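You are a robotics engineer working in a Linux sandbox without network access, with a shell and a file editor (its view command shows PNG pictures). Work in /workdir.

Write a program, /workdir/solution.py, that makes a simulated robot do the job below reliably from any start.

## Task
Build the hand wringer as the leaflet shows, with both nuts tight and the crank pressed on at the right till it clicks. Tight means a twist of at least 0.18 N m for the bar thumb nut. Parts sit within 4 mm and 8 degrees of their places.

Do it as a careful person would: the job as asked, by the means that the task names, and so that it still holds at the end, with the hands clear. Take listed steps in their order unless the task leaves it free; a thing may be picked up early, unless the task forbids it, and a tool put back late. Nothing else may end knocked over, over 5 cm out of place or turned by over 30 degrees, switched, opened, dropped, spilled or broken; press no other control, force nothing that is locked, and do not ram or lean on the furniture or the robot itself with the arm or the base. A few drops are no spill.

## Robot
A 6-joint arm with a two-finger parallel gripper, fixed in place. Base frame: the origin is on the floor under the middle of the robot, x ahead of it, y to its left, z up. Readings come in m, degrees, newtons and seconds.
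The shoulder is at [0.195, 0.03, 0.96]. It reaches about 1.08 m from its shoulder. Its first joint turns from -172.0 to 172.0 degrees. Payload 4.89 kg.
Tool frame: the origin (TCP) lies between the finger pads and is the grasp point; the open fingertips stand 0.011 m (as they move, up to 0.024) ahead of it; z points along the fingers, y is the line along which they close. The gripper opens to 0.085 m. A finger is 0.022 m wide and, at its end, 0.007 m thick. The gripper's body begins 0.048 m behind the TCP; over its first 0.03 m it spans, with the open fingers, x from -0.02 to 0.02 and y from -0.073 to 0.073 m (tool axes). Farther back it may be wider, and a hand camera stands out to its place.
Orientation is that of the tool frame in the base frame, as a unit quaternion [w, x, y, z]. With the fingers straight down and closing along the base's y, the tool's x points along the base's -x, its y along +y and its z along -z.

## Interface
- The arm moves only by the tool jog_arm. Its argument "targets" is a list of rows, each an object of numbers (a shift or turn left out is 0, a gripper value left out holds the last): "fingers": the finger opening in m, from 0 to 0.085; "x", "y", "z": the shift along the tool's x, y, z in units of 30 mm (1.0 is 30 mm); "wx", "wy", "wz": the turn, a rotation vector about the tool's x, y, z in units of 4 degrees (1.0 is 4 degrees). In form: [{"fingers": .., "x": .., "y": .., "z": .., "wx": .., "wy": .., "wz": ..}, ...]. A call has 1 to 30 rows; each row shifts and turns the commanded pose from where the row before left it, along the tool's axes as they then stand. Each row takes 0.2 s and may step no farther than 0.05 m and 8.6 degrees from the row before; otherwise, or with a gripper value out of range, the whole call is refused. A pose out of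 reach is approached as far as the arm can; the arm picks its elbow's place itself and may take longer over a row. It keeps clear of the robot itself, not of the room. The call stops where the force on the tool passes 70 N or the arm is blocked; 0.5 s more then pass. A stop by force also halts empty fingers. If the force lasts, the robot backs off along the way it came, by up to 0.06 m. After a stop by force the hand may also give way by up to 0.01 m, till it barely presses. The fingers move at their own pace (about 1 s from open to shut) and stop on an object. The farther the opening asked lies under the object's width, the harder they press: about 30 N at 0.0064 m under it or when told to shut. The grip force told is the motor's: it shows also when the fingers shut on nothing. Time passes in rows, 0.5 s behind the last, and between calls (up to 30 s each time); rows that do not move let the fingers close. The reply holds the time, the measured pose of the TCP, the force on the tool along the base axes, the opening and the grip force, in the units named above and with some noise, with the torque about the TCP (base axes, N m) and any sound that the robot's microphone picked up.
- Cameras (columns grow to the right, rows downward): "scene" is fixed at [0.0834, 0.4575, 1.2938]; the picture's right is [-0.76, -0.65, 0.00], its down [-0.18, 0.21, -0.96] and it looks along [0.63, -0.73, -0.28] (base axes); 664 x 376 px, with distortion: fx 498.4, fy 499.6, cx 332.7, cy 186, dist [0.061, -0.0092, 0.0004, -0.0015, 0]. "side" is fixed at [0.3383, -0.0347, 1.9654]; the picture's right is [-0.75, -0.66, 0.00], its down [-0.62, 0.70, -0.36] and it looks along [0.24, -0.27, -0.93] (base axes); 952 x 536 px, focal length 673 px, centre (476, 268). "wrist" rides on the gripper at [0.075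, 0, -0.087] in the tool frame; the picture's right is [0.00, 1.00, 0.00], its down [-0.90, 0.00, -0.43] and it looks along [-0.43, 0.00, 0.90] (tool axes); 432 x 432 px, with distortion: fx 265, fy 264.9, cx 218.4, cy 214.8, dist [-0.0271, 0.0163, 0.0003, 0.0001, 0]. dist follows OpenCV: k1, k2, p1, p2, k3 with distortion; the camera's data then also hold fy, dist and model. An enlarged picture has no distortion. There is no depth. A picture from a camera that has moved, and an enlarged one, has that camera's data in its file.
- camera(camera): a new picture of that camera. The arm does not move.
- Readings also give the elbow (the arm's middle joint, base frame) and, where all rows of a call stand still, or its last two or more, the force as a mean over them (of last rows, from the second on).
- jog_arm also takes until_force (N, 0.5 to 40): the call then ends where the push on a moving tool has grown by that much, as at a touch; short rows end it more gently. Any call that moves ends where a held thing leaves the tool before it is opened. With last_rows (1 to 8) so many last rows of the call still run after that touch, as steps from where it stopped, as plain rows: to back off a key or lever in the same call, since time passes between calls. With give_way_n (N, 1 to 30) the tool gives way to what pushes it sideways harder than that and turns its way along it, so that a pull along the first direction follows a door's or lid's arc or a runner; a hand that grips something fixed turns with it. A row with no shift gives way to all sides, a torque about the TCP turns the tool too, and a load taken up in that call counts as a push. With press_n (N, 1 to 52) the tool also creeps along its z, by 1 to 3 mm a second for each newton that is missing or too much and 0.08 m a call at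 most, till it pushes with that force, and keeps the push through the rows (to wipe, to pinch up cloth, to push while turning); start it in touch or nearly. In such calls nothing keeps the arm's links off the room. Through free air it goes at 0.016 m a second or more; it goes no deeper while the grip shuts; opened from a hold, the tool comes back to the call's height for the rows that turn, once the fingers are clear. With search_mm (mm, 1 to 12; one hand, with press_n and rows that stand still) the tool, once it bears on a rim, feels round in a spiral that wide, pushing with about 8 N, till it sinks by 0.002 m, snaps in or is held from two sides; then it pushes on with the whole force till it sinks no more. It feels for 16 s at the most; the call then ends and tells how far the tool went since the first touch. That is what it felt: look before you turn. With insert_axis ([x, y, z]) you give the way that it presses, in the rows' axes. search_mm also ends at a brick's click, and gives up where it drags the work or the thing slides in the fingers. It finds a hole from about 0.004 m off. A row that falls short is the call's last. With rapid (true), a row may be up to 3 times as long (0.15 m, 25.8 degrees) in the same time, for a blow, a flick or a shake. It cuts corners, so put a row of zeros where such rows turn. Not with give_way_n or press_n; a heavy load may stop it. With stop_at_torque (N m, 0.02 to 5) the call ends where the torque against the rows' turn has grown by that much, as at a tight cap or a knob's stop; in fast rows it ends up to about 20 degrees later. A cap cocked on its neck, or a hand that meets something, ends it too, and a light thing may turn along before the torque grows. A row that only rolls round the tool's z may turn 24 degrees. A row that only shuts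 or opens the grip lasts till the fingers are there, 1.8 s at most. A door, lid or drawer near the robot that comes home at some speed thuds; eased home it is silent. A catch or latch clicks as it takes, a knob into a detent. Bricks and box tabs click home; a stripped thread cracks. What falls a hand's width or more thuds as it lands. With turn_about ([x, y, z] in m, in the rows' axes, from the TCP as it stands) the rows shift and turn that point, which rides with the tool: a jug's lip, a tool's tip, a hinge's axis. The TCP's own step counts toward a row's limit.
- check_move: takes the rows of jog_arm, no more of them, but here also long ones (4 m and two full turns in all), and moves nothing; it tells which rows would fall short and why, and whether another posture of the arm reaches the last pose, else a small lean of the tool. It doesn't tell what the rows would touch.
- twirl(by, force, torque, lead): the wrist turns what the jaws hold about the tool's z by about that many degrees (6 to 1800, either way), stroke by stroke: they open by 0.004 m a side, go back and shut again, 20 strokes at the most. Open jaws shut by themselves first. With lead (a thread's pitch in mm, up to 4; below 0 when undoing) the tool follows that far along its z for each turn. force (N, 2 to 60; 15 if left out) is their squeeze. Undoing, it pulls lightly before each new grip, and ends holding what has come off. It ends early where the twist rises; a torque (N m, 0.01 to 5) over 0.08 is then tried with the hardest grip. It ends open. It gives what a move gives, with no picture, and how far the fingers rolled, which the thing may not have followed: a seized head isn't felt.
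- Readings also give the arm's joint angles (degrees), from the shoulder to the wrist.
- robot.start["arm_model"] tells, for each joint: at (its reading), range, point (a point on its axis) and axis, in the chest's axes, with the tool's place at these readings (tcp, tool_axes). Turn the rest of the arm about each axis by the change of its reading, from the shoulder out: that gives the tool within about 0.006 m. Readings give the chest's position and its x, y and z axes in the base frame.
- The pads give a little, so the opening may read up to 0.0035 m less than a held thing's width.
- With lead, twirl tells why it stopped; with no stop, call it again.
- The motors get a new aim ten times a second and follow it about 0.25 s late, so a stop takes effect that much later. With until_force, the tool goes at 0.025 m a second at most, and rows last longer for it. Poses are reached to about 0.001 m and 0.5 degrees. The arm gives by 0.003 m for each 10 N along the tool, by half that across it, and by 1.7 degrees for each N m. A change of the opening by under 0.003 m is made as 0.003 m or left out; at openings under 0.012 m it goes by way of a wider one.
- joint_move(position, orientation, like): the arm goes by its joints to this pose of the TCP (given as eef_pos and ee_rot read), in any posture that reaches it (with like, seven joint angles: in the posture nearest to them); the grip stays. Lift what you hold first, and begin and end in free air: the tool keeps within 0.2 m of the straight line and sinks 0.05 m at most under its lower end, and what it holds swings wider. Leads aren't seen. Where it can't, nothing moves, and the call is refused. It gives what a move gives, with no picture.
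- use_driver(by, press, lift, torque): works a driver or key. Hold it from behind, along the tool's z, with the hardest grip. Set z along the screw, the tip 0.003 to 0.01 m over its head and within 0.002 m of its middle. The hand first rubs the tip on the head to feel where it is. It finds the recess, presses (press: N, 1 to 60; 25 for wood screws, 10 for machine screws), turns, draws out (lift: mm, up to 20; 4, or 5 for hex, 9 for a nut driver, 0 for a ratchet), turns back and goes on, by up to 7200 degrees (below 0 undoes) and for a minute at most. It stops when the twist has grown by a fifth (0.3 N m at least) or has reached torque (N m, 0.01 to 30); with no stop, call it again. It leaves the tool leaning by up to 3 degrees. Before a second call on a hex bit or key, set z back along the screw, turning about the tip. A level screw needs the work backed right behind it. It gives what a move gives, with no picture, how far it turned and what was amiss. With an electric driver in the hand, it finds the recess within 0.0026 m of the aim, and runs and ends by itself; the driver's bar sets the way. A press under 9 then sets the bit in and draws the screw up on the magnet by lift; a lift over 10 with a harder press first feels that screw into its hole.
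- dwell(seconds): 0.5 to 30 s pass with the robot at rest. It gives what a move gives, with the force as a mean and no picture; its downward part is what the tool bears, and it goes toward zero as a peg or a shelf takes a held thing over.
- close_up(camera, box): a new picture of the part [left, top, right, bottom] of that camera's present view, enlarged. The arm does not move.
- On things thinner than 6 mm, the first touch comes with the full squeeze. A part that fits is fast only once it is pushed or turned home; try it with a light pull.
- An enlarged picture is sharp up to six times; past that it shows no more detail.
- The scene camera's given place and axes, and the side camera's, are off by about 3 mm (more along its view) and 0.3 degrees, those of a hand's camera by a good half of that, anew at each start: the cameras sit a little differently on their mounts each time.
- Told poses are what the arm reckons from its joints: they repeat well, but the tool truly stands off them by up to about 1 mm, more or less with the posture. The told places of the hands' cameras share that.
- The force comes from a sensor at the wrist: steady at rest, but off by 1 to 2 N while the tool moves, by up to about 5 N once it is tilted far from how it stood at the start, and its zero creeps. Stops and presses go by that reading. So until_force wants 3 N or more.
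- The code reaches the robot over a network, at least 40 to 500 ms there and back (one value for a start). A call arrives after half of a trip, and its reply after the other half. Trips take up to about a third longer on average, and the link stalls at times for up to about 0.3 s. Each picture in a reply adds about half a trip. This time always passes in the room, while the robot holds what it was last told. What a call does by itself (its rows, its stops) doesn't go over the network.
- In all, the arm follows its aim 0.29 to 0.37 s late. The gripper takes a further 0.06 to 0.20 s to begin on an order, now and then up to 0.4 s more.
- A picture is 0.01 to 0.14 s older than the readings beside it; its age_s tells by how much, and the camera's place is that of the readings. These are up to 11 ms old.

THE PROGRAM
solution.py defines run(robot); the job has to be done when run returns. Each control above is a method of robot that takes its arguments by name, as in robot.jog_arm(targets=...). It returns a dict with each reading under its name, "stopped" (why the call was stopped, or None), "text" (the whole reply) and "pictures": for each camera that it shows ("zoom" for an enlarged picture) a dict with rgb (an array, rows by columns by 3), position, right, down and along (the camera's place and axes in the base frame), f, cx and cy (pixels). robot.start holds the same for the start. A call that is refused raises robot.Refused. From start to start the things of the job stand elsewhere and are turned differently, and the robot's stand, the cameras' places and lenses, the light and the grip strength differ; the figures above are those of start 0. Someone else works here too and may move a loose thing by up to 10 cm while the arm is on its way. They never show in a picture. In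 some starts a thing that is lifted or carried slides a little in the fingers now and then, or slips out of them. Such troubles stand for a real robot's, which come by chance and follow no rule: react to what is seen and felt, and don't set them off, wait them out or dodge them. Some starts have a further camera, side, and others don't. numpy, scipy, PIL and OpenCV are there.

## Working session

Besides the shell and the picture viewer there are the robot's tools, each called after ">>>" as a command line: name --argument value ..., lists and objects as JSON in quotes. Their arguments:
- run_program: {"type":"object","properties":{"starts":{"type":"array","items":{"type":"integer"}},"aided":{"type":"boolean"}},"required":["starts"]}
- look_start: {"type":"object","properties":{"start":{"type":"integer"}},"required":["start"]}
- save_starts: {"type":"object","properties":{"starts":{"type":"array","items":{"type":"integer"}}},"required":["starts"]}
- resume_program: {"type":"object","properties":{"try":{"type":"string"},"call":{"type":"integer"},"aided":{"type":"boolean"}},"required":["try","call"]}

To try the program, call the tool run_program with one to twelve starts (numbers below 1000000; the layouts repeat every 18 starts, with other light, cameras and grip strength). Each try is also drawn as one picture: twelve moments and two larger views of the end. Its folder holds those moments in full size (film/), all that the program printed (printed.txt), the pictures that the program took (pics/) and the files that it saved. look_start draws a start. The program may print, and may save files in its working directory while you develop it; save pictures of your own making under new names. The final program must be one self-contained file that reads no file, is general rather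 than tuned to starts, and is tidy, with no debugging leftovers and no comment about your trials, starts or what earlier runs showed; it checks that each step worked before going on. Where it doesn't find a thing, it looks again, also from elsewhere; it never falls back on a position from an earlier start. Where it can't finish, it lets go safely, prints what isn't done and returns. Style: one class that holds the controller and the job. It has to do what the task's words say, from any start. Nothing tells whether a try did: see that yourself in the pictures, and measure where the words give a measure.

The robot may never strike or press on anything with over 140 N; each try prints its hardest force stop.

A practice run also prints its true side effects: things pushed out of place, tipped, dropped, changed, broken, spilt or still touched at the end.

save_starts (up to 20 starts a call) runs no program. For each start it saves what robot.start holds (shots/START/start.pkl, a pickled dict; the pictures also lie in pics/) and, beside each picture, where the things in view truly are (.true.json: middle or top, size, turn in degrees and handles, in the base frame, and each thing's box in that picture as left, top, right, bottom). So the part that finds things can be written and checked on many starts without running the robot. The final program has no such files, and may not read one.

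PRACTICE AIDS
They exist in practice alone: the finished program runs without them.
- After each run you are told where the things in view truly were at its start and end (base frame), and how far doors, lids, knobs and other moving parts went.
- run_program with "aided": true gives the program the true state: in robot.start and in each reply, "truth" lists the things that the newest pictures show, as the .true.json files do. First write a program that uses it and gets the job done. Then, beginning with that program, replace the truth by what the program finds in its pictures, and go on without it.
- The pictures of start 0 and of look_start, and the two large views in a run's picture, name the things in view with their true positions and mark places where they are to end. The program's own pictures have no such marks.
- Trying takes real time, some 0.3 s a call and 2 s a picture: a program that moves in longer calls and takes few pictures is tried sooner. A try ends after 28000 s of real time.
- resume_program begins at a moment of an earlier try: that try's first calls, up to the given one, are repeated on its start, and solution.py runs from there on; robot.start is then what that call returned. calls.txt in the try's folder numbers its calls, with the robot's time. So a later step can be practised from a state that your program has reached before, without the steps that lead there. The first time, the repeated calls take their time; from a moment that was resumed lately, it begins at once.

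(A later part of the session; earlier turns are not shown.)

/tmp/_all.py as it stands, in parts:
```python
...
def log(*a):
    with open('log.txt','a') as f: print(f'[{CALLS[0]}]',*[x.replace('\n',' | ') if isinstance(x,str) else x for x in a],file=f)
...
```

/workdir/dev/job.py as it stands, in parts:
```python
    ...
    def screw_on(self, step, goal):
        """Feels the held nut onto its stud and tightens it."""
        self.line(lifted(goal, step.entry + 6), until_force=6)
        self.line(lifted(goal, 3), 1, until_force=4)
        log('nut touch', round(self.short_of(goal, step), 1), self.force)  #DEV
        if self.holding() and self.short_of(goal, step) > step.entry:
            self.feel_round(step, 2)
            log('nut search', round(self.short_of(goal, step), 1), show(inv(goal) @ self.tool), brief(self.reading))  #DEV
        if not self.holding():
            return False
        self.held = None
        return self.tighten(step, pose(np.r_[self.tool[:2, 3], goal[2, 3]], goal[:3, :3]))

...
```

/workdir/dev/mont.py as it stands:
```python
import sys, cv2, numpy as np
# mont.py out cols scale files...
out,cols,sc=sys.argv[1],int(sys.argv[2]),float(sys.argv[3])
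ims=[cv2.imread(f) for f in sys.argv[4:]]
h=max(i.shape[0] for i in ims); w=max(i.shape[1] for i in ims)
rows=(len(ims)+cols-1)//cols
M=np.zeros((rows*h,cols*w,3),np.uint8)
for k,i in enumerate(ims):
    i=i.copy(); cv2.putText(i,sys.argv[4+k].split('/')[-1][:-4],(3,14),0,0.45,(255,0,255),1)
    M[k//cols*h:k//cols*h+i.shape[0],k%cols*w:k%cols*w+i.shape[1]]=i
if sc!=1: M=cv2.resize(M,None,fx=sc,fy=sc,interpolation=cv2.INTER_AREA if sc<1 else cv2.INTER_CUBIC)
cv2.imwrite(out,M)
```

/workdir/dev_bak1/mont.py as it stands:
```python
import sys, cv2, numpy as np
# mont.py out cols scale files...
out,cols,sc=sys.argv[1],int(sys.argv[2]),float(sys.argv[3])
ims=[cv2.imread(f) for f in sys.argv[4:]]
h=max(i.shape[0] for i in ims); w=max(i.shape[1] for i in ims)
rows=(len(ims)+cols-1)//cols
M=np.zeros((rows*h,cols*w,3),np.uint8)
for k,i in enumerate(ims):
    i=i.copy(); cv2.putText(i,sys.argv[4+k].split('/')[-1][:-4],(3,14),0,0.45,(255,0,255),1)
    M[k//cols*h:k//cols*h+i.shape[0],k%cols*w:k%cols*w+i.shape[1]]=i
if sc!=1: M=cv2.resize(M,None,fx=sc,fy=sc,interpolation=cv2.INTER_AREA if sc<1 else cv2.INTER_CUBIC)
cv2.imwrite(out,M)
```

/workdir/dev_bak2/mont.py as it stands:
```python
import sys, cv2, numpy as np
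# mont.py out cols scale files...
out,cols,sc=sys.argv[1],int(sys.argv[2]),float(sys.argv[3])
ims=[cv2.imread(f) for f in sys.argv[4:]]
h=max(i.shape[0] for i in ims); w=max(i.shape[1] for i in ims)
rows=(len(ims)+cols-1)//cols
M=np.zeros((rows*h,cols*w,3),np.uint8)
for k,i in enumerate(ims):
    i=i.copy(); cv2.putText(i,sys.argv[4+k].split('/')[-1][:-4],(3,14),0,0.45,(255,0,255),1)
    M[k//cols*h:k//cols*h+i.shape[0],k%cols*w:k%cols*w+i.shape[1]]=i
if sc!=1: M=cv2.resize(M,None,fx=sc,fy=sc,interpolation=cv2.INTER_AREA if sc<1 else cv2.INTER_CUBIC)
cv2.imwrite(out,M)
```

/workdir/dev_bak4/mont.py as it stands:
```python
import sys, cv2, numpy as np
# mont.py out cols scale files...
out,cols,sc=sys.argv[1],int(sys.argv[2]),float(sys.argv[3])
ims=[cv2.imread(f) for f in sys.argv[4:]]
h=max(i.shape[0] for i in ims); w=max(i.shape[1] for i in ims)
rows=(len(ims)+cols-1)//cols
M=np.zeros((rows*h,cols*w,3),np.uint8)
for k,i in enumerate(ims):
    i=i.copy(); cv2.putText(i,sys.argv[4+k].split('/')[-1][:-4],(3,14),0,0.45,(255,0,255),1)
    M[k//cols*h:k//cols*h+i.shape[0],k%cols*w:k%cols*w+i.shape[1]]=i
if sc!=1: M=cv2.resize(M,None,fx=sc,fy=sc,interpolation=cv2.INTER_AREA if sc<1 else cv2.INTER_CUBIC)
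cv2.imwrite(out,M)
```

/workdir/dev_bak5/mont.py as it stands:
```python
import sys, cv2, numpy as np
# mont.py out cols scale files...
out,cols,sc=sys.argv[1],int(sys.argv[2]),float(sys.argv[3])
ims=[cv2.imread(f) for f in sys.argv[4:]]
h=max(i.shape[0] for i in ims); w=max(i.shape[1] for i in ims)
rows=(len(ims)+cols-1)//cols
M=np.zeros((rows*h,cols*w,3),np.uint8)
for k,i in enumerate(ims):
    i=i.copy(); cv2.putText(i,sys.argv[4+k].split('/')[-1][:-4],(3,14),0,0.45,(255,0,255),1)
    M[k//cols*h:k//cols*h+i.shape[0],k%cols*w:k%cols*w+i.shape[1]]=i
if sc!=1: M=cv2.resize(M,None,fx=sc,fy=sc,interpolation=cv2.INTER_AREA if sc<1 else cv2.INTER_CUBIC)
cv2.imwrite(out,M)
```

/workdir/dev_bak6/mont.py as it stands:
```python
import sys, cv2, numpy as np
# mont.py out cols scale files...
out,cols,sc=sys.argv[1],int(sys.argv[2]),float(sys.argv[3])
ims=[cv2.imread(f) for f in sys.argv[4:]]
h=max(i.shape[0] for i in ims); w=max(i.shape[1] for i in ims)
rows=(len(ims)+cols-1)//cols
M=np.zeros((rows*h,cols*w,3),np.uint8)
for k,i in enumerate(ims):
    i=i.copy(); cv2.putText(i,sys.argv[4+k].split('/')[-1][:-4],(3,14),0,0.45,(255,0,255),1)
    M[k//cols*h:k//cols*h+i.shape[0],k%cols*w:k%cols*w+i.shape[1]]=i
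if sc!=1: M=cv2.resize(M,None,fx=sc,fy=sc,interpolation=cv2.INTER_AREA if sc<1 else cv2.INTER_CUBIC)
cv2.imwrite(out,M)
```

View /workdir/my/a.png

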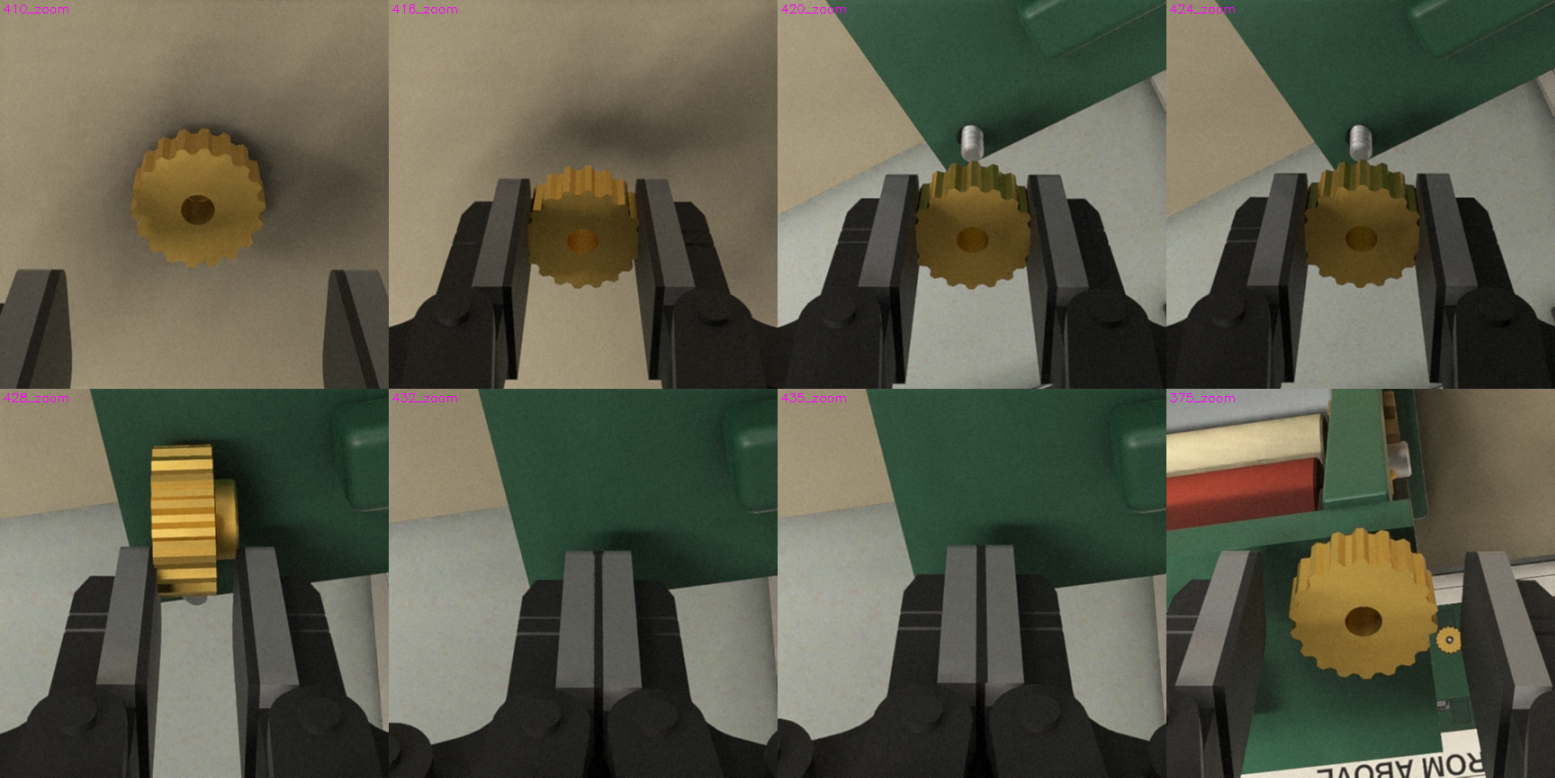

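```bash
cd /workdir; grep -h -A1 "nut touch" runs/0[23][0-9]_*/log.txt | grep "nut touch" | cut -c1-70 | awk '{printf "%s | ", $0} END {print ""}' | sed 's/nut touch//g'; grep -h "nut search" runs/0[23][0-9]_*/log.txt | cut -c1-330; cat dev/spy.py; grep -n -A12 "def nut_shape" dev/parts.py; grep -n "stud\|rod(" dev/parts.py | head
```

```text
[487]  14.0 [-0.9  0.4  0.8] | [526]  13.2 [-0.7  0.4 -0.5] | [342]  9.4 [-0.4  0.5 -0.1] | [403]  8.1 [-0.3  0.9  0.3] | [451]  13.3 [-0.9 -0.1 -0.7] | [488]  8.6 [ 0.2 -0.9 -0.5] | [411]  12.3 [-0.5 -0.1  0.5] | [450]  7.7 [0.3 0.2 0.5] | [402]  13.6 [-1.2  0.5  0.4] | [509]  8.6 [-0.6  0.2  0.4] | [378]  12.6 [-0.1  0.3  0.6] | [425]  9.1 [-0.3  1.2  0.6] | [351]  14.8 [0.2 0.  0.5] | [416]  7.8 [ 0.4 -0.2  0.2] | [397]  7.6 [ 0.6 -0.4  0.9] | [438]  8.6 [0.2 0.  1. ] | [333]  12.9 [0.  0.4 0.7] | [378]  7.9 [-0.1  0.6  0.8] | [349]  8.1 [-2.3  1.2 -0.3] | [390]  12.7 [-0.4 -0.3 -1.5] | [317]  12.5 [-0.7  1.1  0.1] | [366]  8.6 [-0.7  0.8  0.9] | [539]  13.4 [ 0.2 -0.3  0.7] | [582]  8.2 [ 0.4 -0.3 -0.2] | [412]  12.5 [0.4 0.6 1.5] | [495]  8.4 [-0.7  0.   1. ] | [417]  8.9 [-0.3 -0.4  0.7] | [461]  11.9 [ 0.1 -0.1 -1.3] | [347]  12.0 [-0.4  0.   0. ] | [390]  13.2 [-0.1  0.5  0.7] | [335]  14.3 [-0.1  0.4  0.9] | [401]  12.8 [ 0.2  0.  -0.1] | [367]  14.8 [ 0.2 -0.2  0.4] | [470]  8.6 [-0.1  0.2 -0.2] | [328]  13.6 [-0.7  0.1 -0.2] | [371]  8.2 [-0.4  0.1 -0.6] | [358]  14.1 [ 0.6 -0.1  1. ] | [407]  12.8 [0.1 0.7 1. ] | [326]  12.1 [0.8 0.2 0.7] | [489]  8.6 [0.7 0.1 1.5] | [380]  7.2 [0.  0.  0.7] | [419]  8.3 [-0.1  0.2  0.6] | [328]  13.4 [-0.5  0.5  0.2] | [373]  8.3 [ 0.3 -0.2  0.7] | [390]  13.7 [0.6 0.1 0.8] | [435]  8.4 [0.5 0.5 0.3] | [344]  7.6 [-1.1  0.6  0. ] | [383]  12.4 [0.2 0.3 0. ] | [360]  8.5 [-1.6 -0.8  0.5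] | [399]  8.5 [0.9 0.5 0.6] | 
[380] nut search 7.4 (1.1 -0.1 -7.4 / 0.1 -0.3 0.1) eef_pos: [0.6767, -0.2093, 1.0917] | ft_force: [0.2, 0.2, 0.8] | mean force: [-0.48, 0.44, 6.42] | moment: [-0.12, -0.02, 0.01] | opening: 0.0245 | finger_force: 38.0 | the tool went since the first touch: [-0.0013, 0.0006, -0.0051] | stopped in row 10: it sank and bears again,
[353] nut search 9.5 (0.8 -0.2 -9.5 / 0.0 -0.3 0.0) eef_pos: [0.6275, -0.2101, 1.0928] | ft_force: [0.5, -0.8, 1.0] | mean force: [0.23, -0.05, 7.03] | moment: [0.03, -0.01, 0.02] | opening: 0.0252 | finger_force: 37.7 | the tool went since the first touch: [-0.0016, 0.0012, -0.0049] | stopped in row 10: it sank and bears again,
[335] nut search 8.1 (1.4 -0.3 -8.1 / -0.2 -0.4 -0.2) eef_pos: [0.527, -0.1101, 1.092] | ft_force: [0.3, 0.2, 1.2] | mean force: [1.19, 2.23, 7.78] | moment: [-0.05, -0.05, 0.03] | opening: 0.0253 | finger_force: 36.9 | the tool went since the first touch: [-0.002, 0.0007, -0.005] | stopped in row 10: it sank and bears again, or
[392] nut search 7.6 (0.9 0.8 -7.6 / 0.1 -0.4 1.4) eef_pos: [0.6228, -0.3389, 1.0919] | ft_force: [2.5, -4.5, 5.2] | mean force: [-1.52, -0.56, 6.87] | moment: [-0.04, -0.12, 0.02] | opening: 0.0251 | finger_force: 34.7 | the tool went since the first touch: [-0.0001, 0.0001, -0.0007]
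[319] nut search 8.0 (1.4 -0.5 -8.0 / 0.1 0.0 0.3) eef_pos: [0.6267, -0.1596, 1.091] | ft_force: [-0.7, 0.9, 7.4] | mean force: [-0.03, 0.29, 8.23] | moment: [-0.09, -0.04, 0.01] | opening: 0.0243 | finger_force: 36.9 | the tool went since the first touch: [0.0, 0.0, -0.0006]
[541] nut search 8.5 (1.7 -0.7 -8.5 / -0.2 -0.6 -0.6) eef_pos: [0.5268, -0.1597, 1.0924] | ft_force: [0.9, -0.5, 0.7] | mean force: [1.34, 0.47, 7.38] | moment: [-0.02, 0.02, 0.04] | opening: 0.0244 | finger_force: 31.9 | the tool went since the first touch: [-0.0022, 0.0006, -0.0051] | stopped in row 10: it sank and bears again
[414] nut search 7.6 (1.5 0.6 -7.6 / 0.3 -0.5 -1.1) eef_pos: [0.5268, -0.3092, 1.0908] | ft_force: [0.4, -0.3, 8.0] | mean force: [1.56, 0.07, 8.49] | moment: [0.03, 0.07, 0.04] | opening: 0.0244 | finger_force: 41.5 | the tool went since the first touch: [-0.0014, 0.0021, -0.0054]
[463] nut search 7.4 (0.4 0.1 -7.4 / 0.2 -0.8 0.4) eef_pos: [0.5234, -0.3395, 1.0913] | ft_force: [0.2, 0.0, -0.2] | mean force: [-0.66, -0.6, 6.27] | moment: [-0.03, 0.02, -0.01] | opening: 0.0252 | finger_force: 36.6 | the tool went since the first touch: [-0.0004, 0.0002, -0.0001] | stopped in row 10: it sank and bears again,
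[349] nut search 7.2 (0.1 -0.1 -7.2 / -0.1 -0.3 0.2) eef_pos: [0.5285, -0.2107, 1.0914] | ft_force: [4.6, -3.4, 7.1] | mean force: [-1.28, -0.04, 8.13] | moment: [-0.06, -0.04, 0.05] | opening: 0.0248 | finger_force: 33.6 | the tool went since the first touch: [0.0001, 0.0, -0.0007]
[392] nut search 7.9 (1.1 0.4 -7.9 / -0.7 -0.3 -0.1) eef_pos: [0.5732, -0.3899, 1.0919] | ft_force: [0.3, 0.9, 1.6] | mean force: [0.53, 0.79, 6.38] | moment: [-0.08, 0.03, 0.04] | opening: 0.0248 | finger_force: 34.3 | the tool went since the first touch: [-0.0009, 0.0012, -0.0053] | stopped in row 10: it sank and bears again, 
[337] nut search 9.1 (2.6 -0.8 -9.0 / -0.2 -0.3 -0.1) eef_pos: [0.5771, -0.2592, 1.0924] | ft_force: [-1.3, 0.3, -0.1] | mean force: [-0.36, 0.54, 7.51] | moment: [-0.11, -0.13, 0.02] | opening: 0.0244 | finger_force: 37.1 | the tool went since the first touch: [-0.0027, 0.0008, -0.0049] | stopped in row 10: it sank and bears ag
[403] nut search 8.1 (0.9 -0.3 -8.1 / 0.1 -0.1 0.3) eef_pos: [0.6233, -0.4387, 1.0916] | ft_force: [-0.6, 1.0, 2.0] | mean force: [-0.51, 1.19, 6.92] | moment: [-0.07, 0.01, 0.0] | opening: 0.0244 | finger_force: 36.7 | the tool went since the first touch: [-0.001, 0.0012, -0.0051] | stopped in row 10: it sank and bears again, o
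[369] nut search 9.5 (1.3 -0.1 -9.5 / 0.6 0.1 0.7) eef_pos: [0.5761, -0.2589, 1.0915] | ft_force: [-3.2, -1.1, 6.4] | mean force: [0.95, -0.79, 7.15] | moment: [0.07, 0.06, 0.03] | opening: 0.0252 | finger_force: 37.7 | the tool went since the first touch: [-0.002, 0.0009, -0.0052]
[330] nut search 8.7 (1.1 -0.5 -8.7 / -0.3 -0.4 0.2) eef_pos: [0.5272, -0.2101, 1.0918] | ft_force: [0.3, -0.7, -0.2] | mean force: [-0.23, -1.24, 6.63] | moment: [0.03, -0.02, -0.03] | opening: 0.0243 | finger_force: 32.4 | the tool went since the first touch: [-0.0002, 0.0, -0.0005] | stopped in row 10: it sank and bears again
[360] nut search 8.9 (2.3 0.1 -8.9 / 0.1 -0.3 -0.5) eef_pos: [0.4766, -0.2095, 1.0947] | ft_force: [0.4, -0.3, 2.1] | mean force: [2.37, 0.6, 7.75] | moment: [-0.02, -0.01, -0.01] | opening: 0.0244 | finger_force: 29.0 | the tool went since the first touch: [-0.0023, 0.0008, -0.0052] | stopped in row 10: it sank and bears again,
[409] nut search 8.4 (0.5 -0.3 -8.4 / 0.0 0.3 -0.7) eef_pos: [0.5238, -0.3904, 1.094] | ft_force: [0.3, 1.6, 1.7] | mean force: [0.02, 1.74, 7.51] | moment: [-0.09, 0.02, 0.04] | opening: 0.0244 | finger_force: 28.7 | the tool went since the first touch: [0.0001, -0.0001, -0.0003] | stopped in row 10: it sank and bears again, or
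[328] nut search 6.6 (1.5 -0.2 -6.6 / -0.2 -0.5 1.0) eef_pos: [0.6775, -0.2104, 1.0886] | ft_force: [3.0, 3.3, 5.6] | mean force: [0.32, 1.54, 7.81] | moment: [-0.02, 0.18, 0.0] | opening: 0.0244 | finger_force: 35.8 | the tool went since the first touch: [-0.0001, 0.0, -0.0015]
[330] nut search 8.5 (1.3 -0.1 -8.5 / -0.3 -0.6 0.5) eef_pos: [0.5766, -0.1592, 1.092] | ft_force: [-0.4, -0.5, 0.9] | mean force: [-1.97, 0.74, 6.88] | moment: [0.09, -0.1, -0.02] | opening: 0.0244 | finger_force: 37.0 | the tool went since the first touch: [-0.0003, 0.0, -0.0003] | stopped in row 10: it sank and bears again, o
[392] nut search 8.5 (1.2 -0.2 -8.5 / 0.3 0.3 -0.1) eef_pos: [0.4763, -0.2094, 1.092] | ft_force: [1.0, 0.3, 2.2] | mean force: [0.05, 0.12, 6.24] | moment: [-0.16, 0.07, 0.06] | opening: 0.0248 | finger_force: 40.7 | the tool went since the first touch: [-0.0015, 0.0007, -0.0051] | stopped in row 10: it sank and bears again, or
[385] nut search 7.4 (0.8 0.1 -7.4 / -0.0 -0.6 0.4) eef_pos: [0.6732, -0.3395, 1.0907] | ft_force: [-0.1, 0.1, 1.1] | mean force: [0.4, -0.52, 7.83] | moment: [0.03, -0.01, -0.01] | opening: 0.0246 | finger_force: 35.0 | the tool went since the first touch: [-0.0004, 0.0002, -0.0008] | stopped in row 10: it sank and bears again,


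import pickle, time, base64, zlib
CALLS=[0]; SHOT=[0]
def log(*a):
    with open('log.txt','a') as f: print(f'[{CALLS[0]}]',*[x.replace('\n',' | ') if isinstance(x,str) else x for x in a],file=f)
def brief(rep):
    return ' | '.join(l for l in rep['text'].split('\n') if not l.startswith(('ee_rot','joint','elbow','chest','time_s')))[:500]
def show(T):
    b=between(np.eye(4),T); return '('+' '.join(f'{v:.1f}' for v in b[:3])+' / '+' '.join(f'{v:.1f}' for v in np.degrees(b[3:]))+')'
def keep_views(name,views,items):
    for v in views:
        SHOT[0]+=1
        d={k:getattr(v,k) for k in ('rgb','f','centre','size','told','tool','opening','eye')}
        nm={id(s):k for k,s in SHAPES.items()}; nm[id(FRAME)]='frame'; nm[id(CRADLES)]='cradles'
        d['items']=[(nm[id(s)],T) for s,T in items]; d['others']=[(nm[id(s)],T) for s,T in v.hiders if id(s) in nm]; d['board']=W[0].board_colour
        pickle.dump(d,open(f'v{CALLS[0]:03d}_{SHOT[0]}_{name.replace(" ","_")}.pkl','wb'))
W=[None]; STATE=None
_mv=make_view
def make_view(p):
    v=_mv(p); v.rgb=np.ascontiguousarray(p['rgb']); return v
def checkpoint(w,step):
    d={k:getattr(w,k) for k in ('frame','site','built','camera_error','board_colour','mount','arm','lens')}
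    d['loose']=[{k:v for k,v in vars(t).items() if k!='solid'} for t in w.loose]
    pickle.dump(d,open(f'state{CALLS[0]}.pkl','wb')); log('=====',step.name,w.reading['time_s'])
def restore(w):
    W[0]=w
    if np.any(DROP): sabotage(w)
    if STATE:
        d=pickle.loads(zlib.decompress(base64.b64decode(STATE)))
        d['loose']=[SimpleNamespace(solid=SHAPES[t['kind']] if t['kind'] else CRADLES,**dict(dict(sure=True),**t)) for t in d['loose']]
        d.pop('aim',0); d.setdefault('site',d['frame']); d['built']=STEPS[:len(d['built'])]; vars(w).update(d); w.find_frame=lambda:0; w.mounts=[w.mount]*20
class Spy:
    def __init__(s,r):
        s.r=r; s.start=dict(r.start); s.Refused=r.Refused
        if STATE:
            s.start=dict(pickle.loads(zlib.decompress(base64.b64decode(START)))); s.start['pictures']={'wrist':r.camera(camera='wrist')['pictures']['wrist']}
            CALLS[0]=AT+2
            rep=r.dwell(seconds=0.5); s.start.update({k:v for k,v in rep.items() if k!='pictures'})
    def __getattr__(s,n):
        def f(**kw):
            rep=getattr(s.r,n)(**kw); CALLS[0]+=1
            t=rep['text']
            if (rep.get('stopped') and 'until_force' not in kw) or 'heard' in t.lower(): log('!!',n,brief(rep))
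            return rep
        return f

DROP=0
def sabotage(w):
    travel=w.travel; done=set(); rng=np.random.default_rng(int(np.asarray(w.robot.start['pictures']['wrist']['rgb']).sum()))
    def t(goal,opening=None):
        key=len(w.built)
        if w.held and key not in done:
            done.add(key); path=w.route(goal,w.opening)
            if path and rng.random()<(DROP if np.isscalar(DROP) else DROP[key]):
                fine=[T for A,B in zip([w.aim]+path,path) for T in blend(A,B,14,4.1)]
                n=rng.integers(0,len(fine))+1
                w.jog(fine[:n][::-2][::-1]); log('DROPPED',w.held.kind,f'{n}/{len(fine)}',show(inv(w.frame)@w.tool@w.held.pose))
                w.fingers(w.opening+6); w.fingers(0)
                return False
        return travel(goal,opening)
    w.travel=t

def run(robot):
    w=Wringer(Spy(robot)); restore(w); w.build(); print('built',len(w.built))
67:def nut_shape():
68-    return shape([lathe([(13, -3.2), (13, 6.8)], 'brass', sides=32), lathe([(7, -6.8), (7, -3.2)], 'brass', bevel=0.5),
69-                  lathe([(3.3, -6.82), (3.3, 6.82)], 'hole')])
70-
71-
72-def crank_shape():
73-    """The bore opens towards +y at the origin, and the arm hangs down."""
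74-    return shape([lathe([(12, -21), (12, 0)], 'red', ALONG_Y, 28, 0.8),
75-                  box((-7, 7), (-8.2, -0.1), (-55, -10), 'red', 1.2),
76-                  lathe([(4.9, -8.2), (7.6, -16), (9, -42), (5.9, -50)], 'wood', shift(z=-48) @ ALONG_Y, 16),
77-                  lathe([(5, -1), (5, 0.02)], 'hole', ALONG_Y, 20)])
78-
79-
```

```bash
cd /workdir; cat > solution.py <<'E'
def run(robot):
    print(robot.start['text'])
    r=robot.close_up(camera='wrist', box=[130,200,300,370])
    print(r.get('truth'))
    r=robot.dwell(seconds=0.5); print(r['text'][:300])
E
cat runs/033_start209/pics/424_zoom.json; echo; cat runs/033_start209/pics/428_zoom.json; echo;  cat runs/033_start209/pics/368_zoom.json
```

```text
{"position": [0.6011, -0.2984, 1.2079], "right": [0.5007, 0.8656, 0.0003], "down": [0.7718, -0.4466, 0.4525], "along": [0.3918, -0.2264, -0.8918], "f": 664.8, "cx": 215.7, "cy": 119.2, "age_s": 0.018}
{"position": [0.5919, -0.3243, 1.1825], "right": [0.1731, 0.9848, -0.0151], "down": [0.8808, -0.1479, 0.4499], "along": [0.4409, -0.0911, -0.8929], "f": 819.3, "cx": 217.2, "cy": 86.2, "age_s": 0.027}
{"position": [0.5637, -0.1226, 1.2034], "right": [0.5045, 0.8634, -0.003], "down": [0.7827, -0.4559, 0.4237], "along": [0.3644, -0.2161, -0.9058], "f": 627.9, "cx": 215.6, "cy": 128.1, "age_s": 0.035}
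```

>>> resume_program --try "runs/033_start209" --call 378 --aided true

```text
start 209: the program ran to its end; ended at 833 s after 2 calls; force stops 0; side effects: wringer nut0 is still touched; picture: runs/035_start209/film.png
truly, at the start (base frame, m): drip pan middle [0.495, -0.25, 0.901], turned -87.0 degrees; bearing block middle [0.451, -0.14, 0.905], turned 85.0 degrees; pressure block middle [0.63, -0.09, 0.909], turned -95.0 degrees; bearing block middle [0.559, -0.074, 0.905], turned 46.0 degrees; pressure block middle [0.7, -0.09, 0.909], turned -5.0 degrees; drive roller middle [0.59, 0.07, 0.915], turned -90.0 degrees; pressure roller middle [0.59, -0.01, 0.915], turned -90.0 degrees; top bar middle [0.544, -0.695, 0.903], turned -142.0 degrees; bar thumb nut middle [0.599, -0.54, 0.899], turned 135.0 degrees; bar thumb nut middle [0.659, -0.511, 0.899], turned 87.0 degrees; wringer crank middle [0.476, -0.482, 0.903], turned 47.0 degrees
truly, at the end (base frame, m): drip pan middle [0.65, -0.25, 0.916], turned -90.0 degrees; bearing block middle [0.651, -0.16, 0.955], turned 90.0 degrees; pressure block middle [0.65, -0.34, 1.029], turned -90.0 degrees; bearing block middle [0.651, -0.34, 0.955], turned 90.0 degrees; pressure block middle [0.65, -0.16, 1.028], turned 90.0 degrees; drive roller middle [0.651, -0.262, 0.962], turned 180.0 degrees; pressure roller middle [0.65, -0.25, 0.999], turned -180.0 degrees; top bar middle [0.651, -0.251, 1.06], turned -90.0 degrees; bar thumb nut middle [0.67, -0.338, 1.076], turned 162.0 degrees; bar thumb nut middle [0.627, -0.16, 1.065], turned 106.0 degrees; wringer crank middle [0.476, -0.483, 0.903], turned 47.0 degrees; wringer frame middle [0.65, -0.25, 0.98], turned -90.0 degrees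; hand wringer work board middle [0.59, -0.28, 0.896], turned -90.0 degrees; hand wringer leaflet middle [0.85, -0.07, 1.013], turned -90.0 degrees; counter zero key middle [0.992, -0.488, 0.913], slid to -0.0 (shut 0.0, open 0.003); ink pad middle [1.028, -0.288, 0.888], turned -90.0 degrees
truly, parts that move: counter zero key slides from 0 (shut) to 3 (open) mm: -0 at the start, -0 to -0 on the way, -0 at the end; clothes peg jaw turns from 0 (shut) to 16 (open) degrees: -0 at the start, -0 to -0 on the way, -0 at the end; token counter switch turns from 0 (shut) to 40 (open) degrees: -0 at the start, -0 to -0 on the way, -0 at the end; ticket printer switch turns from 0 (shut) to 40 (open) degrees: 40 at the start, 40 to 40 on the way, 40 at the end
, 'centre': [0.651, -0.16, 0.955], 'size': [0.023, 0.035, 0.027], 'yaw': 90.0, 'tilt': 0, 'foot_top_z': [0.942, 0.969]}, {'name': 'pressure block', 'centre': [0.65, -0.34, 1.029], 'size': [0.023, 0.035, 0.034], 'yaw': -90.0, 'tilt': 0, 'foot_top_z': [1.012, 1.045]}, {'name': 'bearing block', 'centre': [0.651, -0.34, 0.955], 'size': [0.023, 0.035, 0.027], 'yaw': 90.0, 'tilt': 0, 'foot_top_z': [0.942, 0.969]}, {'name': 'pressure block', 'centre': [0.65, -0.16, 1.028], 'size': [0.023, 0.035, 0.034], 'yaw': 90.0, 'tilt': 0, 'foot_top_z': [1.012, 1.045]}, {'name': 'drive roller', 'centre': [0.651, -0.262, 0.962], 'size': [0.038, 0.038, 0.232], 'yaw': 180.0, 'tilt': 90, 'foot_top_z': [0.939, 0.984]}, {'name': 'pressure roller', 'centre': [0.65, -0.25, 0.999], 'size': [0.038, 0.038, 0.198], 'yaw': -180.0, 'tilt': 90, 'foot_top_z': [0.977, 1.021]}, {'name': 'top bar', 'centre': [0.651, -0.251, 1.06], 'size': [0.204, 0.062, 0.026], 'yaw': -90.0, 'tilt': 0, 'foot_top_z': [1.047, 1.073]}, {'name': 'bar thumb nut', 'centre': [0.67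, -0.338, 1.076], 'size': [0.025, 0.025, 0.014], 'yaw': 162.0, 'tilt': 2, 'foot_top_z': [1.068, 1.083]}, {'name': 'bar thumb nut', 'centre': [0.627, -0.16, 1.065], 'size': [0.025, 0.025, 0.014], 'yaw': 106.0, 'tilt': 0, 'foot_top_z': [1.058, 1.072]}, {'name': 'wringer crank', 'centre': [0.476, -0.483, 0.903], 'size': [0.069, 0.024, 0.05], 'yaw': 47.0, 'tilt': 88, 'foot_top_z': [0.887, 0.919]}, {'name': 'wringer frame', 'centre': [0.65, -0.25, 0.98], 'size': [0.22, 0.116, 0.177], 'yaw': -90.0, 'tilt': 0, 'foot_top_z': [0.892, 1.069]}, {'name': 'hand wringer work board', 'centre': [0.59, -0.28, 0.896], 'size': [0.8, 0.31, 0.033], 'yaw': -90.0, 'tilt': 0, 'foot_top_z': [0.88, 0.913]}, {'name': 'hand wringer leaflet', 'centre': [0.85, -0.07, 1.013], 'size': [0.42, 0.193, 0.265], 'yaw': -90.0, 'tilt': 0, 'foot_top_z': [0.88, 1.145]}, {'name': 'counter zero key', 'centre': [0.992, -0.488, 0.913], 'handles': [[0.989, -0.488, 0.913]], 'moves': 'slides', 'axis': [1.0, 0.0, 0.0], 'now': -0.0, 'shut_open': [0.0, 0.003]}, {'name': 'ink pad', 'centre': [1.028, -0.288, 0.888], 'size': [0.11, 0.144, 0.016], 'yaw': -90.0, 'tilt': 0, 'foot_top_z': [0.88, 0.896]}]
time_s: 832.9
eef_pos: [0.6692, -0.337, 1.097]
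ee_rot: [0.012, 0.259, 0.966, -0.003]
ft_force: [-0.8, -1.0, 0.3]
mean force: [-0.71, -0.95, 0.37]
moment: [0.11, -0.12, 0.01]
opening: 0.0244
finger_force: 36.0
joint angles: [-40.2, 25.8, 0.0, 65.0, 92.2, 89.7, -10.1]
elbow: [0.206, -0.114, 1.3431]
ch
```

```bash
cd /workdir; head -20 runs/035_start209/printed.txt | cut -c1-200; ls runs/035_start209/pics | tail -4; P=runs/033_start209/pics; python dev/mont.py my/a.png 3 1.2 $P/422_zoom.png $P/424_zoom.png $(ls runs/035_start209/pics/*zoom.png | tail -1)
```

```text
time_s: 831.6
eef_pos: [0.6692, -0.3371, 1.097]
ee_rot: [0.012, 0.259, 0.966, -0.003]
ft_force: [-0.9, -1.0, 0.9]
moment: [0.11, -0.13, 0.01]
opening: 0.0244
finger_force: 35.6
joint angles: [-40.2, 25.8, 0.0, 65.0, 92.2, 89.7, -10.1]
elbow: [0.206, -0.114, 1.3431]
joints allow a turn about the tool's z of: [180.0, -160.0]
chest position: [-0.0002, -0.0, 0.9599]
chest axes: [[1.0, 0.0, 0.0], [0.0, 1.0, 0.0], [0.0, 0.0, 1.0]]
stopped in row 14: the force on the tool changed by as much as was asked; the commanded pose now lies on the row's line, as far along as the tool got
[{'name': 'drip pan', 'centre': [0.65, -0.25, 0.916], 'size': [0.164, 0.08, 0.018], 'yaw': -90.0, 'tilt': 0, 'foot_top_z': [0.907, 0.925]}, {'name': 'bearing block', 'centre': [0.651, -0.16, 0.955], '
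time_s: 832.9
eef_pos: [0.6692, -0.337, 1.097]
ee_rot: [0.012, 0.259, 0.966, -0.003]
ft_force: [-0.8, -1.0, 0.3]
mean force: [-0.71, -0.95, 0.37]
moment: [0.11, -0.12, 0.01]
428_zoom.json
428_zoom.png
```

View /workdir/my/a.png

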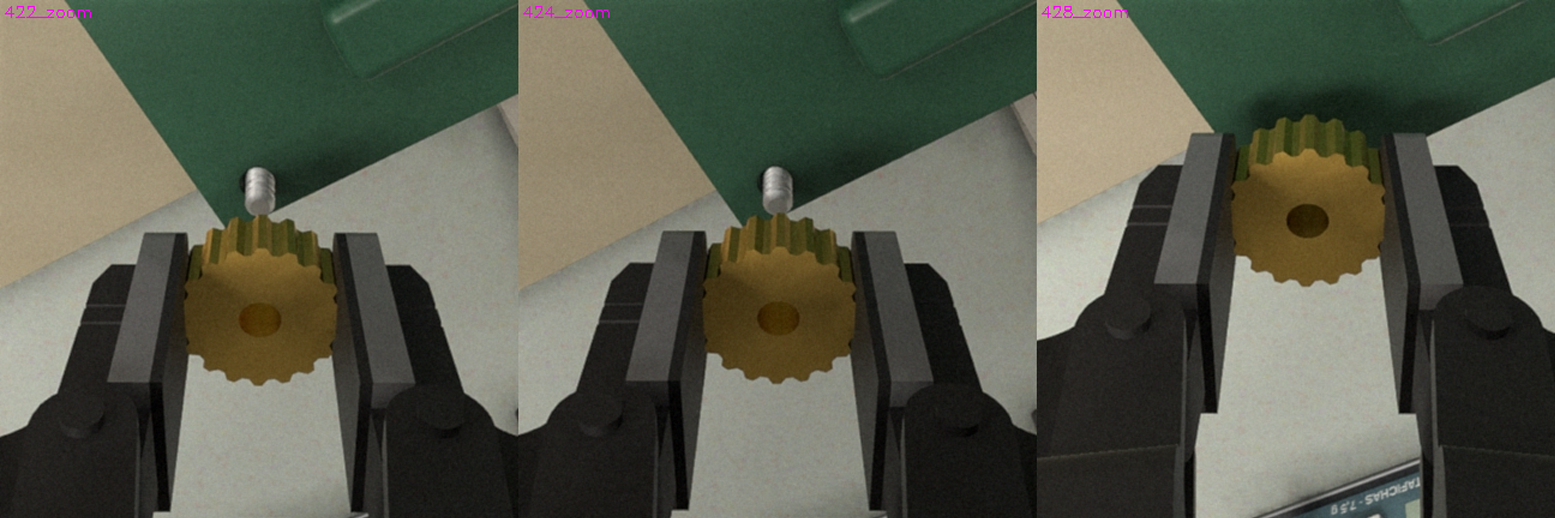

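```bash
cd /workdir; grep -h "nut search" runs/0[23][0-9]_*/log.txt | grep -o "stopped.*" | sort | uniq -c; grep -h "crank search" runs/0[23][0-9]_*/log.txt | grep -o "stopped.*" | cut -c1-220| sort | uniq -c; sed -n '/^def refine/,/^def /p' dev/vision.py; python - <<'E'
import glob,re
for f in sorted(glob.glob('/workdir/runs/0[23][0-9]_*/log.txt')):
    on=False; out=[]
    for l in open(f):
        if '=====' in l: on='nut' in l
        if not on: continue
        if '] held' in l: out.append(re.search(r'\(.*\)',l).group(0).replace(' / ','/'))
        if 'gripped' in l: out=[]
        if 'nut touch' in l: print(f.split('/')[3][4:],' '.join(out),'T',l.split()[3])
        if 'nut search' in l: print('      S',l.split()[3],l.split()[4:6])
E
```

```text
     14 stopped in row 10: it sank and bears again, or is held from two sides; the commanded pose is now the measured one
      6 stopped in row 10: it sank and bears again, or is held from two sides; the commanded pose is now the measured one
def refine(solid, T, views, reaches, slack=(8, 8, 8, 25, 25, 25), view_slack=(0.3, 0.08), mount_slack=(0, 0)):
    """Moves a pose till the solid's edges lie on the pictures' edges.

    The slacks tell how far (mm, degrees) the pose, each view's eye and the camera's mount may well be off.
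    """
    start, middle = T, pose(solid.centre)
    spread = np.r_[slack, np.repeat(np.r_[mount_slack, view_slack * len(views)], 3)].reshape(-1, 2, 3)
    spread = (spread * np.array([[1], [np.radians(1)]])).ravel() + 1e-7
    moved = np.zeros((2 + len(views), 6))
    for reach in reaches:
        terms = []
        for i, view in enumerate(views):
            term = edge_terms(solid, T, view, view.eye @ small(moved[1]) @ small(moved[2 + i]), reach)
            if term:
                slopes = np.zeros((len(term[0]),) + moved.shape)
                slopes[:, 0], slopes[:, 1], slopes[:, 2 + i] = term[4], term[5], term[5]
                terms.append(term[:4] + (slopes.reshape(len(slopes), -1),))
        if not terms:
            return SimpleNamespace(pose=start, mount=np.eye(4), edges=0.0, count=0)
        offsets, weights, trust, per_pixel, slopes = map(np.concatenate, zip(*terms))
        step = np.zeros(moved.size)
        for share in (0.7, 0.5, 0.4, 0.3, 0.3):
            width = np.maximum(share * reach, 0.6 * per_pixel)[:, None]
            near = weights / (1 + ((offsets - (slopes @ step)[:, None]) / width) ** 2) ** 2
            pick = np.arange(len(near)), near.argmax(axis=1)
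            weight = near[pick] * trust / (3 * width[:, 0]) ** 2
            step = np.linalg.solve(slopes.T @ (slopes * weight[:, None]) + np.diag(spread ** -2.0),
                                   slopes.T @ (weight * offsets[pick]) - moved.ravel() / spread ** 2)
        T = T @ middle @ small(step[:6]) @ inv(middle)
        moved += step.reshape(moved.shape)
        moved[0] = between(start @ middle, T @ middle)
    miss = (offsets - (slopes @ step)[:, None]) / np.maximum(0.35, 1.3 * per_pixel)[:, None]
    hits = (np.minimum(weights * 2, 1) / (1 + miss ** 4)).max(axis=1)
    return SimpleNamespace(pose=T, mount=small(moved[1]), edges=hits @ trust / trust.sum(), count=trust.sum())


def rough_fit(solid, rests, views, point, span, heights=(0,), count=6):
start51 (-0.6 0.2 1.3/-0.0 -0.9 0.0) (-0.4 0.0 0.6/-0.0 -0.3 0.0) (-0.2 0.0 0.3/-0.0 0.2 0.0) (-0.0 -0.0 0.1/-0.0 0.3 0.0) (-0.0 -0.0 0.0/-0.0 0.0 0.0) T 14.0
start51 (-0.6 0.2 1.4/-0.0 -0.3 0.0) (0.0 0.0 -0.1/-0.0 -0.1 -0.0) (0.0 0.0 -0.0/-0.0 0.0 -0.0) (0.0 -0.0 -0.0/-0.0 0.0 -0.0) T 13.2
start52 (0.2 -0.3 2.1/0.1 0.7 -0.0) (0.2 -0.0 0.3/0.0 -0.2 -0.0) (-0.0 -0.0 -0.0/0.1 0.1 -0.0) (-0.0 0.0 -0.0/0.1 0.1 0.0) (0.1 0.0 0.1/0.0 -0.4 -0.0) T 9.4
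start52 (0.0 0.2 1.4/-0.0 -1.1 0.0) (-0.5 0.0 0.8/-0.0 -0.4 0.0) (-0.4 -0.0 0.6/0.0 0.3 0.0) (0.0 -0.0 -0.0/0.0 0.1 0.0) (-0.2 -0.0 0.2/0.0 0.2 0.0) T 8.1
start53 (0.2 0.2 1.5/-0.0 -0.9 -0.0) (-0.3 0.0 0.5/-0.0 -0.2 -0.0) (-0.4 0.0 0.4/-0.0 0.6 -0.0) T 13.3
start53 (-0.7 0.3 1.3/-0.0 -0.4 -0.0) (-0.0 0.0 0.0/0.0 0.2 -0.0) (0.0 -0.0 -0.0/0.0 0.0 0.0) T 8.6
start57 (-0.7 -0.1 0.9/0.0 -1.1 -0.0) (-0.4 0.0 0.6/-0.0 -0.1 -0.0) (-0.1 0.0 0.1/-0.0 0.5 -0.0) (-0.2 -0.0 0.2/0.0 -0.0 -0.0) T 12.3
start57 (0.7 -0.1 1.4/0.0 -0.5 -0.0) (0.3 -0.0 -0.3/-0.0 -0.4 -0.0) (0.1 -0.0 -0.1/-0.0 0.1 -0.0) (-0.0 -0.0 0.1/-0.0 0.1 -0.0) T 7.7
start58 (-0.5 0.0 0.6/0.0 -0.8 -0.0) (-0.8 0.1 -0.3/-0.0 0.3 -0.0) (0.0 0.0 0.0/0.0 -0.0 -0.0) T 13.6
start58 (-0.3 0.0 1.1/-0.0 -0.6 0.0) (-0.2 0.0 0.2/0.0 -0.2 -0.0) (-0.1 -0.0 0.1/0.0 0.0 0.0) (-0.1 0.0 0.1/0.0 0.0 -0.0) T 8.6
start54 (0.2 0.2 0.1/-0.0 -0.1 0.0) (-0.0 0.0 0.1/0.0 -0.1 0.0) T 12.6
      S 7.4 ['(1.1', '-0.1']
start54 (-0.0 0.3 -0.5/-0.1 -0.5 -0.0) (0.2 0.0 -0.2/-0.0 -0.1 -0.0) (0.0 0.0 -0.0/0.0 -0.2 -0.0) (0.0 0.0 -0.0/0.0 0.0 -0.0) (-0.0 -0.0 0.0/0.0 0.0 -0.0) T 9.1
start55 (1.0 -0.0 0.2/0.0 0.6 -0.0) (0.2 -0.0 0.3/0.0 0.2 -0.0) (0.2 -0.0 0.3/0.0 -0.3 0.0) (0.2 0.0 0.3/0.0 -0.1 -0.0) T 14.8
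      S 9.5 ['(0.8', '-0.2']
start55 (0.6 0.0 0.6/0.0 0.4 -0.0) (-0.1 0.0 -0.2/0.0 0.3 0.0) (-0.0 0.0 -0.0/0.0 0.0 0.0) (-0.0 0.0 -0.1/0.0 -0.0 -0.0) T 7.8
start59 (0.1 -0.1 0.3/0.0 -0.4 -0.0) (0.4 0.0 0.7/0.0 1.5 0.0) (0.0 0.0 0.2/0.0 1.0 0.0) T 7.6
start59 (0.8 0.1 1.0/0.1 0.2 -0.0) (0.0 0.0 0.0/0.1 -0.1 0.0) (-0.1 0.0 -0.1/0.1 0.2 0.0) T 8.6
start60 (-0.9 0.0 0.9/0.0 -0.7 0.0) (-0.2 0.0 0.3/0.0 -0.1 -0.0) T 12.9
      S 8.1 ['(1.4', '-0.3']
start60 (-0.6 0.1 1.2/0.0 -0.7 -0.0) (0.4 0.0 -0.5/0.0 -0.2 -0.0) (0.1 0.0 -0.2/-0.0 -0.2 -0.0) (-0.1 -0.0 0.1/0.0 -0.1 0.0) T 7.9
start61 (-0.7 -0.1 -0.2/0.1 -0.6 -0.0) (0.0 -0.0 0.0/-0.0 0.3 0.0) (0.0 -0.0 -0.1/-0.0 -0.2 0.0) (-0.0 -0.0 0.0/-0.0 0.2 0.0) (-0.0 -0.0 0.1/-0.0 0.0 0.0) (0.0 -0.0 0.0/-0.0 -0.1 0.0) T 8.1
start61 (-0.1 -0.1 0.4/-0.0 0.4 -0.0) (0.0 -0.0 -0.0/-0.0 -0.1 -0.0) (-0.0 -0.0 0.0/-0.0 0.1 -0.0) T 12.7
      S 7.6 ['(0.9', '0.8']
start65 (-0.2 -0.0 0.8/-0.0 0.6 0.0) (0.1 0.0 0.1/0.0 0.1 0.0) (-0.0 0.0 -0.0/0.0 0.1 0.0) T 12.5
      S 8.0 ['(1.4', '-0.5']
start65 (-1.7 0.1 1.0/-0.0 -1.2 0.0) (-0.0 0.0 0.1/0.0 -0.1 0.0) (0.0 -0.0 -0.1/0.0 -0.1 -0.0) (-0.0 -0.0 0.1/0.0 0.0 -0.0) (-0.0 -0.0 0.0/0.0 -0.0 -0.0) (-0.0 0.0 0.0/0.0 -0.0 -0.0) T 8.6
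start110 (-0.5 0.3 0.6/-0.1 -0.6 -0.0) (-0.3 0.0 0.6/-0.0 0.0 -0.0) (-0.2 0.0 0.2/-0.0 0.3 -0.0) T 13.4
      S 8.5 ['(1.7', '-0.7']
start110 (-0.4 0.3 0.3/-0.0 -0.7 0.0) (0.2 0.0 -0.2/0.0 -0.4 -0.0) (0.1 0.0 -0.1/0.0 0.0 0.0) T 8.2
start112 (-0.2 0.2 0.5/-0.0 -0.3 -0.0) (-0.4 0.0 0.5/-0.0 0.1 0.0) (-0.3 0.0 0.4/-0.0 0.3 0.0) (-0.0 -0.0 0.0/0.0 -0.0 -0.0) T 12.5
      S 7.6 ['(1.5', '0.6']
start112 (0.0 0.3 0.8/-0.1 0.2 -0.0) (0.2 0.0 -0.2/-0.0 -0.2 -0.0) (-0.0 -0.0 0.1/-0.0 -0.1 -0.0) T 8.4
start116 (-0.3 -0.1 0.5/0.1 -0.6 -0.0) (-0.2 -0.0 0.4/0.0 -0.4 -0.0) (0.0 0.0 -0.0/0.0 -0.1 -0.0) T 8.9
start116 (-0.1 -0.0 0.6/0.1 -1.4 0.0) (-0.0 -0.0 0.0/0.1 -0.1 0.0) (-0.2 -0.0 0.2/0.0 0.2 -0.0) T 11.9
      S 7.4 ['(0.4', '0.1']
start117 (0.9 0.0 0.6/0.0 0.6 0.0) (0.3 -0.0 0.5/0.0 -0.3 0.0) T 12.0
      S 7.2 ['(0.1', '-0.1']
start117 (0.6 0.1 1.1/-0.0 0.4 0.0) (0.1 0.0 0.2/-0.0 0.0 0.0) (-0.0 0.0 -0.0/-0.0 0.0 0.0) T 13.2
      S 7.9 ['(1.1', '0.4']
start118 (0.7 0.0 0.5/0.0 0.8 -0.0) (0.2 -0.0 0.3/0.0 -0.3 -0.0) (0.1 0.0 0.1/0.0 -0.1 -0.0) (0.0 0.0 0.1/0.0 0.0 -0.0) T 14.3
      S 9.1 ['(2.6', '-0.8']
start118 (0.0 -0.0 1.4/0.0 -0.4 0.0) (0.0 -0.0 -0.0/0.0 0.1 0.0) (-0.0 -0.0 0.0/0.0 0.1 0.0) T 12.8
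      S 8.1 ['(0.9', '-0.3']
start120 (0.4 0.1 1.0/0.1 -0.4 -0.0) (-0.3 0.0 0.5/0.0 0.2 -0.0) (-0.1 0.0 0.2/0.0 0.2 -0.0) (-0.1 -0.0 0.1/0.0 -0.0 -0.0) (-0.1 -0.0 0.1/0.0 0.4 0.0) T 14.8
      S 9.5 ['(1.3', '-0.1']
start120 (-0.4 -0.1 1.1/0.1 0.4 0.0) (-0.0 -0.0 0.0/0.0 0.2 0.0) (-0.0 -0.0 -0.0/0.0 -0.1 0.0) T 8.6
start121 (-0.3 -0.0 0.5/0.0 1.5 0.0) (0.3 0.0 0.7/0.0 0.8 0.0) (0.1 0.0 0.2/0.0 -0.2 0.0) T 13.6
      S 8.7 ['(1.1', '-0.5']
start121 (1.1 0.0 1.0/0.0 1.4 -0.0) (0.1 0.0 0.1/0.1 -0.2 0.0) (0.1 0.0 0.1/0.1 -0.1 0.0) T 8.2
start122 (-0.1 0.3 -0.0/-0.0 -1.4 0.0) (-0.7 0.0 -1.0/-0.0 0.3 -0.0) (-0.0 -0.0 0.1/-0.0 0.2 0.0) (-0.1 -0.0 0.1/0.0 -0.0 -0.0) T 14.1
      S 8.9 ['(2.3', '0.1']
start122 (-0.9 0.2 0.1/-0.1 -0.1 -0.0) (-0.2 -0.0 -1.4/0.0 -0.0 0.0) (0.4 0.0 -0.5/-0.0 -0.1 -0.0) T 12.8
      S 8.4 ['(0.5', '-0.3']
start126 (0.7 -0.1 1.1/0.0 0.3 -0.0) (0.1 -0.0 0.2/0.0 0.2 -0.0) (0.0 0.0 0.1/0.0 -0.1 0.0) T 12.1
      S 6.6 ['(1.5', '-0.2']
start126 (-0.3 0.0 0.0/0.0 -0.4 -0.0) (0.0 -0.0 -0.0/0.0 -0.1 -0.0) T 8.6
start128 (-0.5 -0.1 0.3/0.1 -0.5 0.0) (0.0 -0.0 0.1/-0.0 -0.2 0.0) (0.0 -0.0 -0.1/0.0 -0.1 -0.0) (-0.1 -0.0 0.1/0.0 0.1 -0.0) (-0.1 0.0 0.1/0.0 -0.1 -0.0) T 7.2
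start128 (-0.2 -0.0 1.2/-0.0 -1.2 -0.0) (-0.1 -0.0 0.2/-0.0 0.0 -0.0) T 8.3
start129 (-0.4 0.2 0.4/-0.1 0.2 0.0) (-0.4 0.1 0.5/-0.1 0.1 0.0) (-0.2 -0.0 0.2/-0.0 0.3 0.0) T 13.4
      S 8.5 ['(1.3', '-0.1']
start129 (0.6 -0.2 0.6/0.0 0.7 -0.0) (-0.1 -0.0 -0.2/0.0 0.0 0.0) (-0.1 -0.0 -0.1/0.0 0.2 -0.0) (-0.1 0.0 -0.1/-0.0 0.0 -0.0) T 8.3
start140 (0.8 0.3 0.0/-0.0 -1.2 0.0) (-0.5 0.0 0.7/0.0 0.2 -0.0) (-0.2 -0.0 0.3/0.0 0.1 -0.0) T 13.7
      S 8.5 ['(1.2', '-0.2']
start140 (0.3 0.3 0.9/-0.0 0.1 -0.0) (-0.3 0.1 0.3/0.0 0.3 -0.0) (-0.0 0.0 0.0/0.0 0.2 -0.0) (0.0 0.0 0.0/0.0 0.0 -0.0) T 8.4
start141 (-0.8 -0.1 0.0/0.0 -0.8 0.0) (-0.3 0.0 0.5/-0.0 0.1 0.0) (-0.3 0.0 0.3/0.0 0.3 0.0) (-0.3 -0.0 0.3/0.0 0.4 0.0) T 7.6
start141 (-0.3 0.0 1.1/0.0 -0.4 0.0) (0.0 0.0 -0.1/-0.0 0.1 -0.0) T 12.4
      S 7.4 ['(0.8', '0.1']
start142 (0.2 -0.2 0.9/0.1 0.2 0.0) (0.2 -0.1 0.3/0.1 0.1 0.0) (0.1 -0.0 0.1/0.0 -0.2 0.0) (0.0 -0.0 -0.0/0.0 -0.2 0.0) (0.0 0.0 0.0/0.0 -0.0 0.0) T 8.5
start142 (0.2 -0.2 0.1/0.0 -0.1 0.0) (-0.1 -0.0 -0.1/-0.0 0.2 0.0) T 8.5
```

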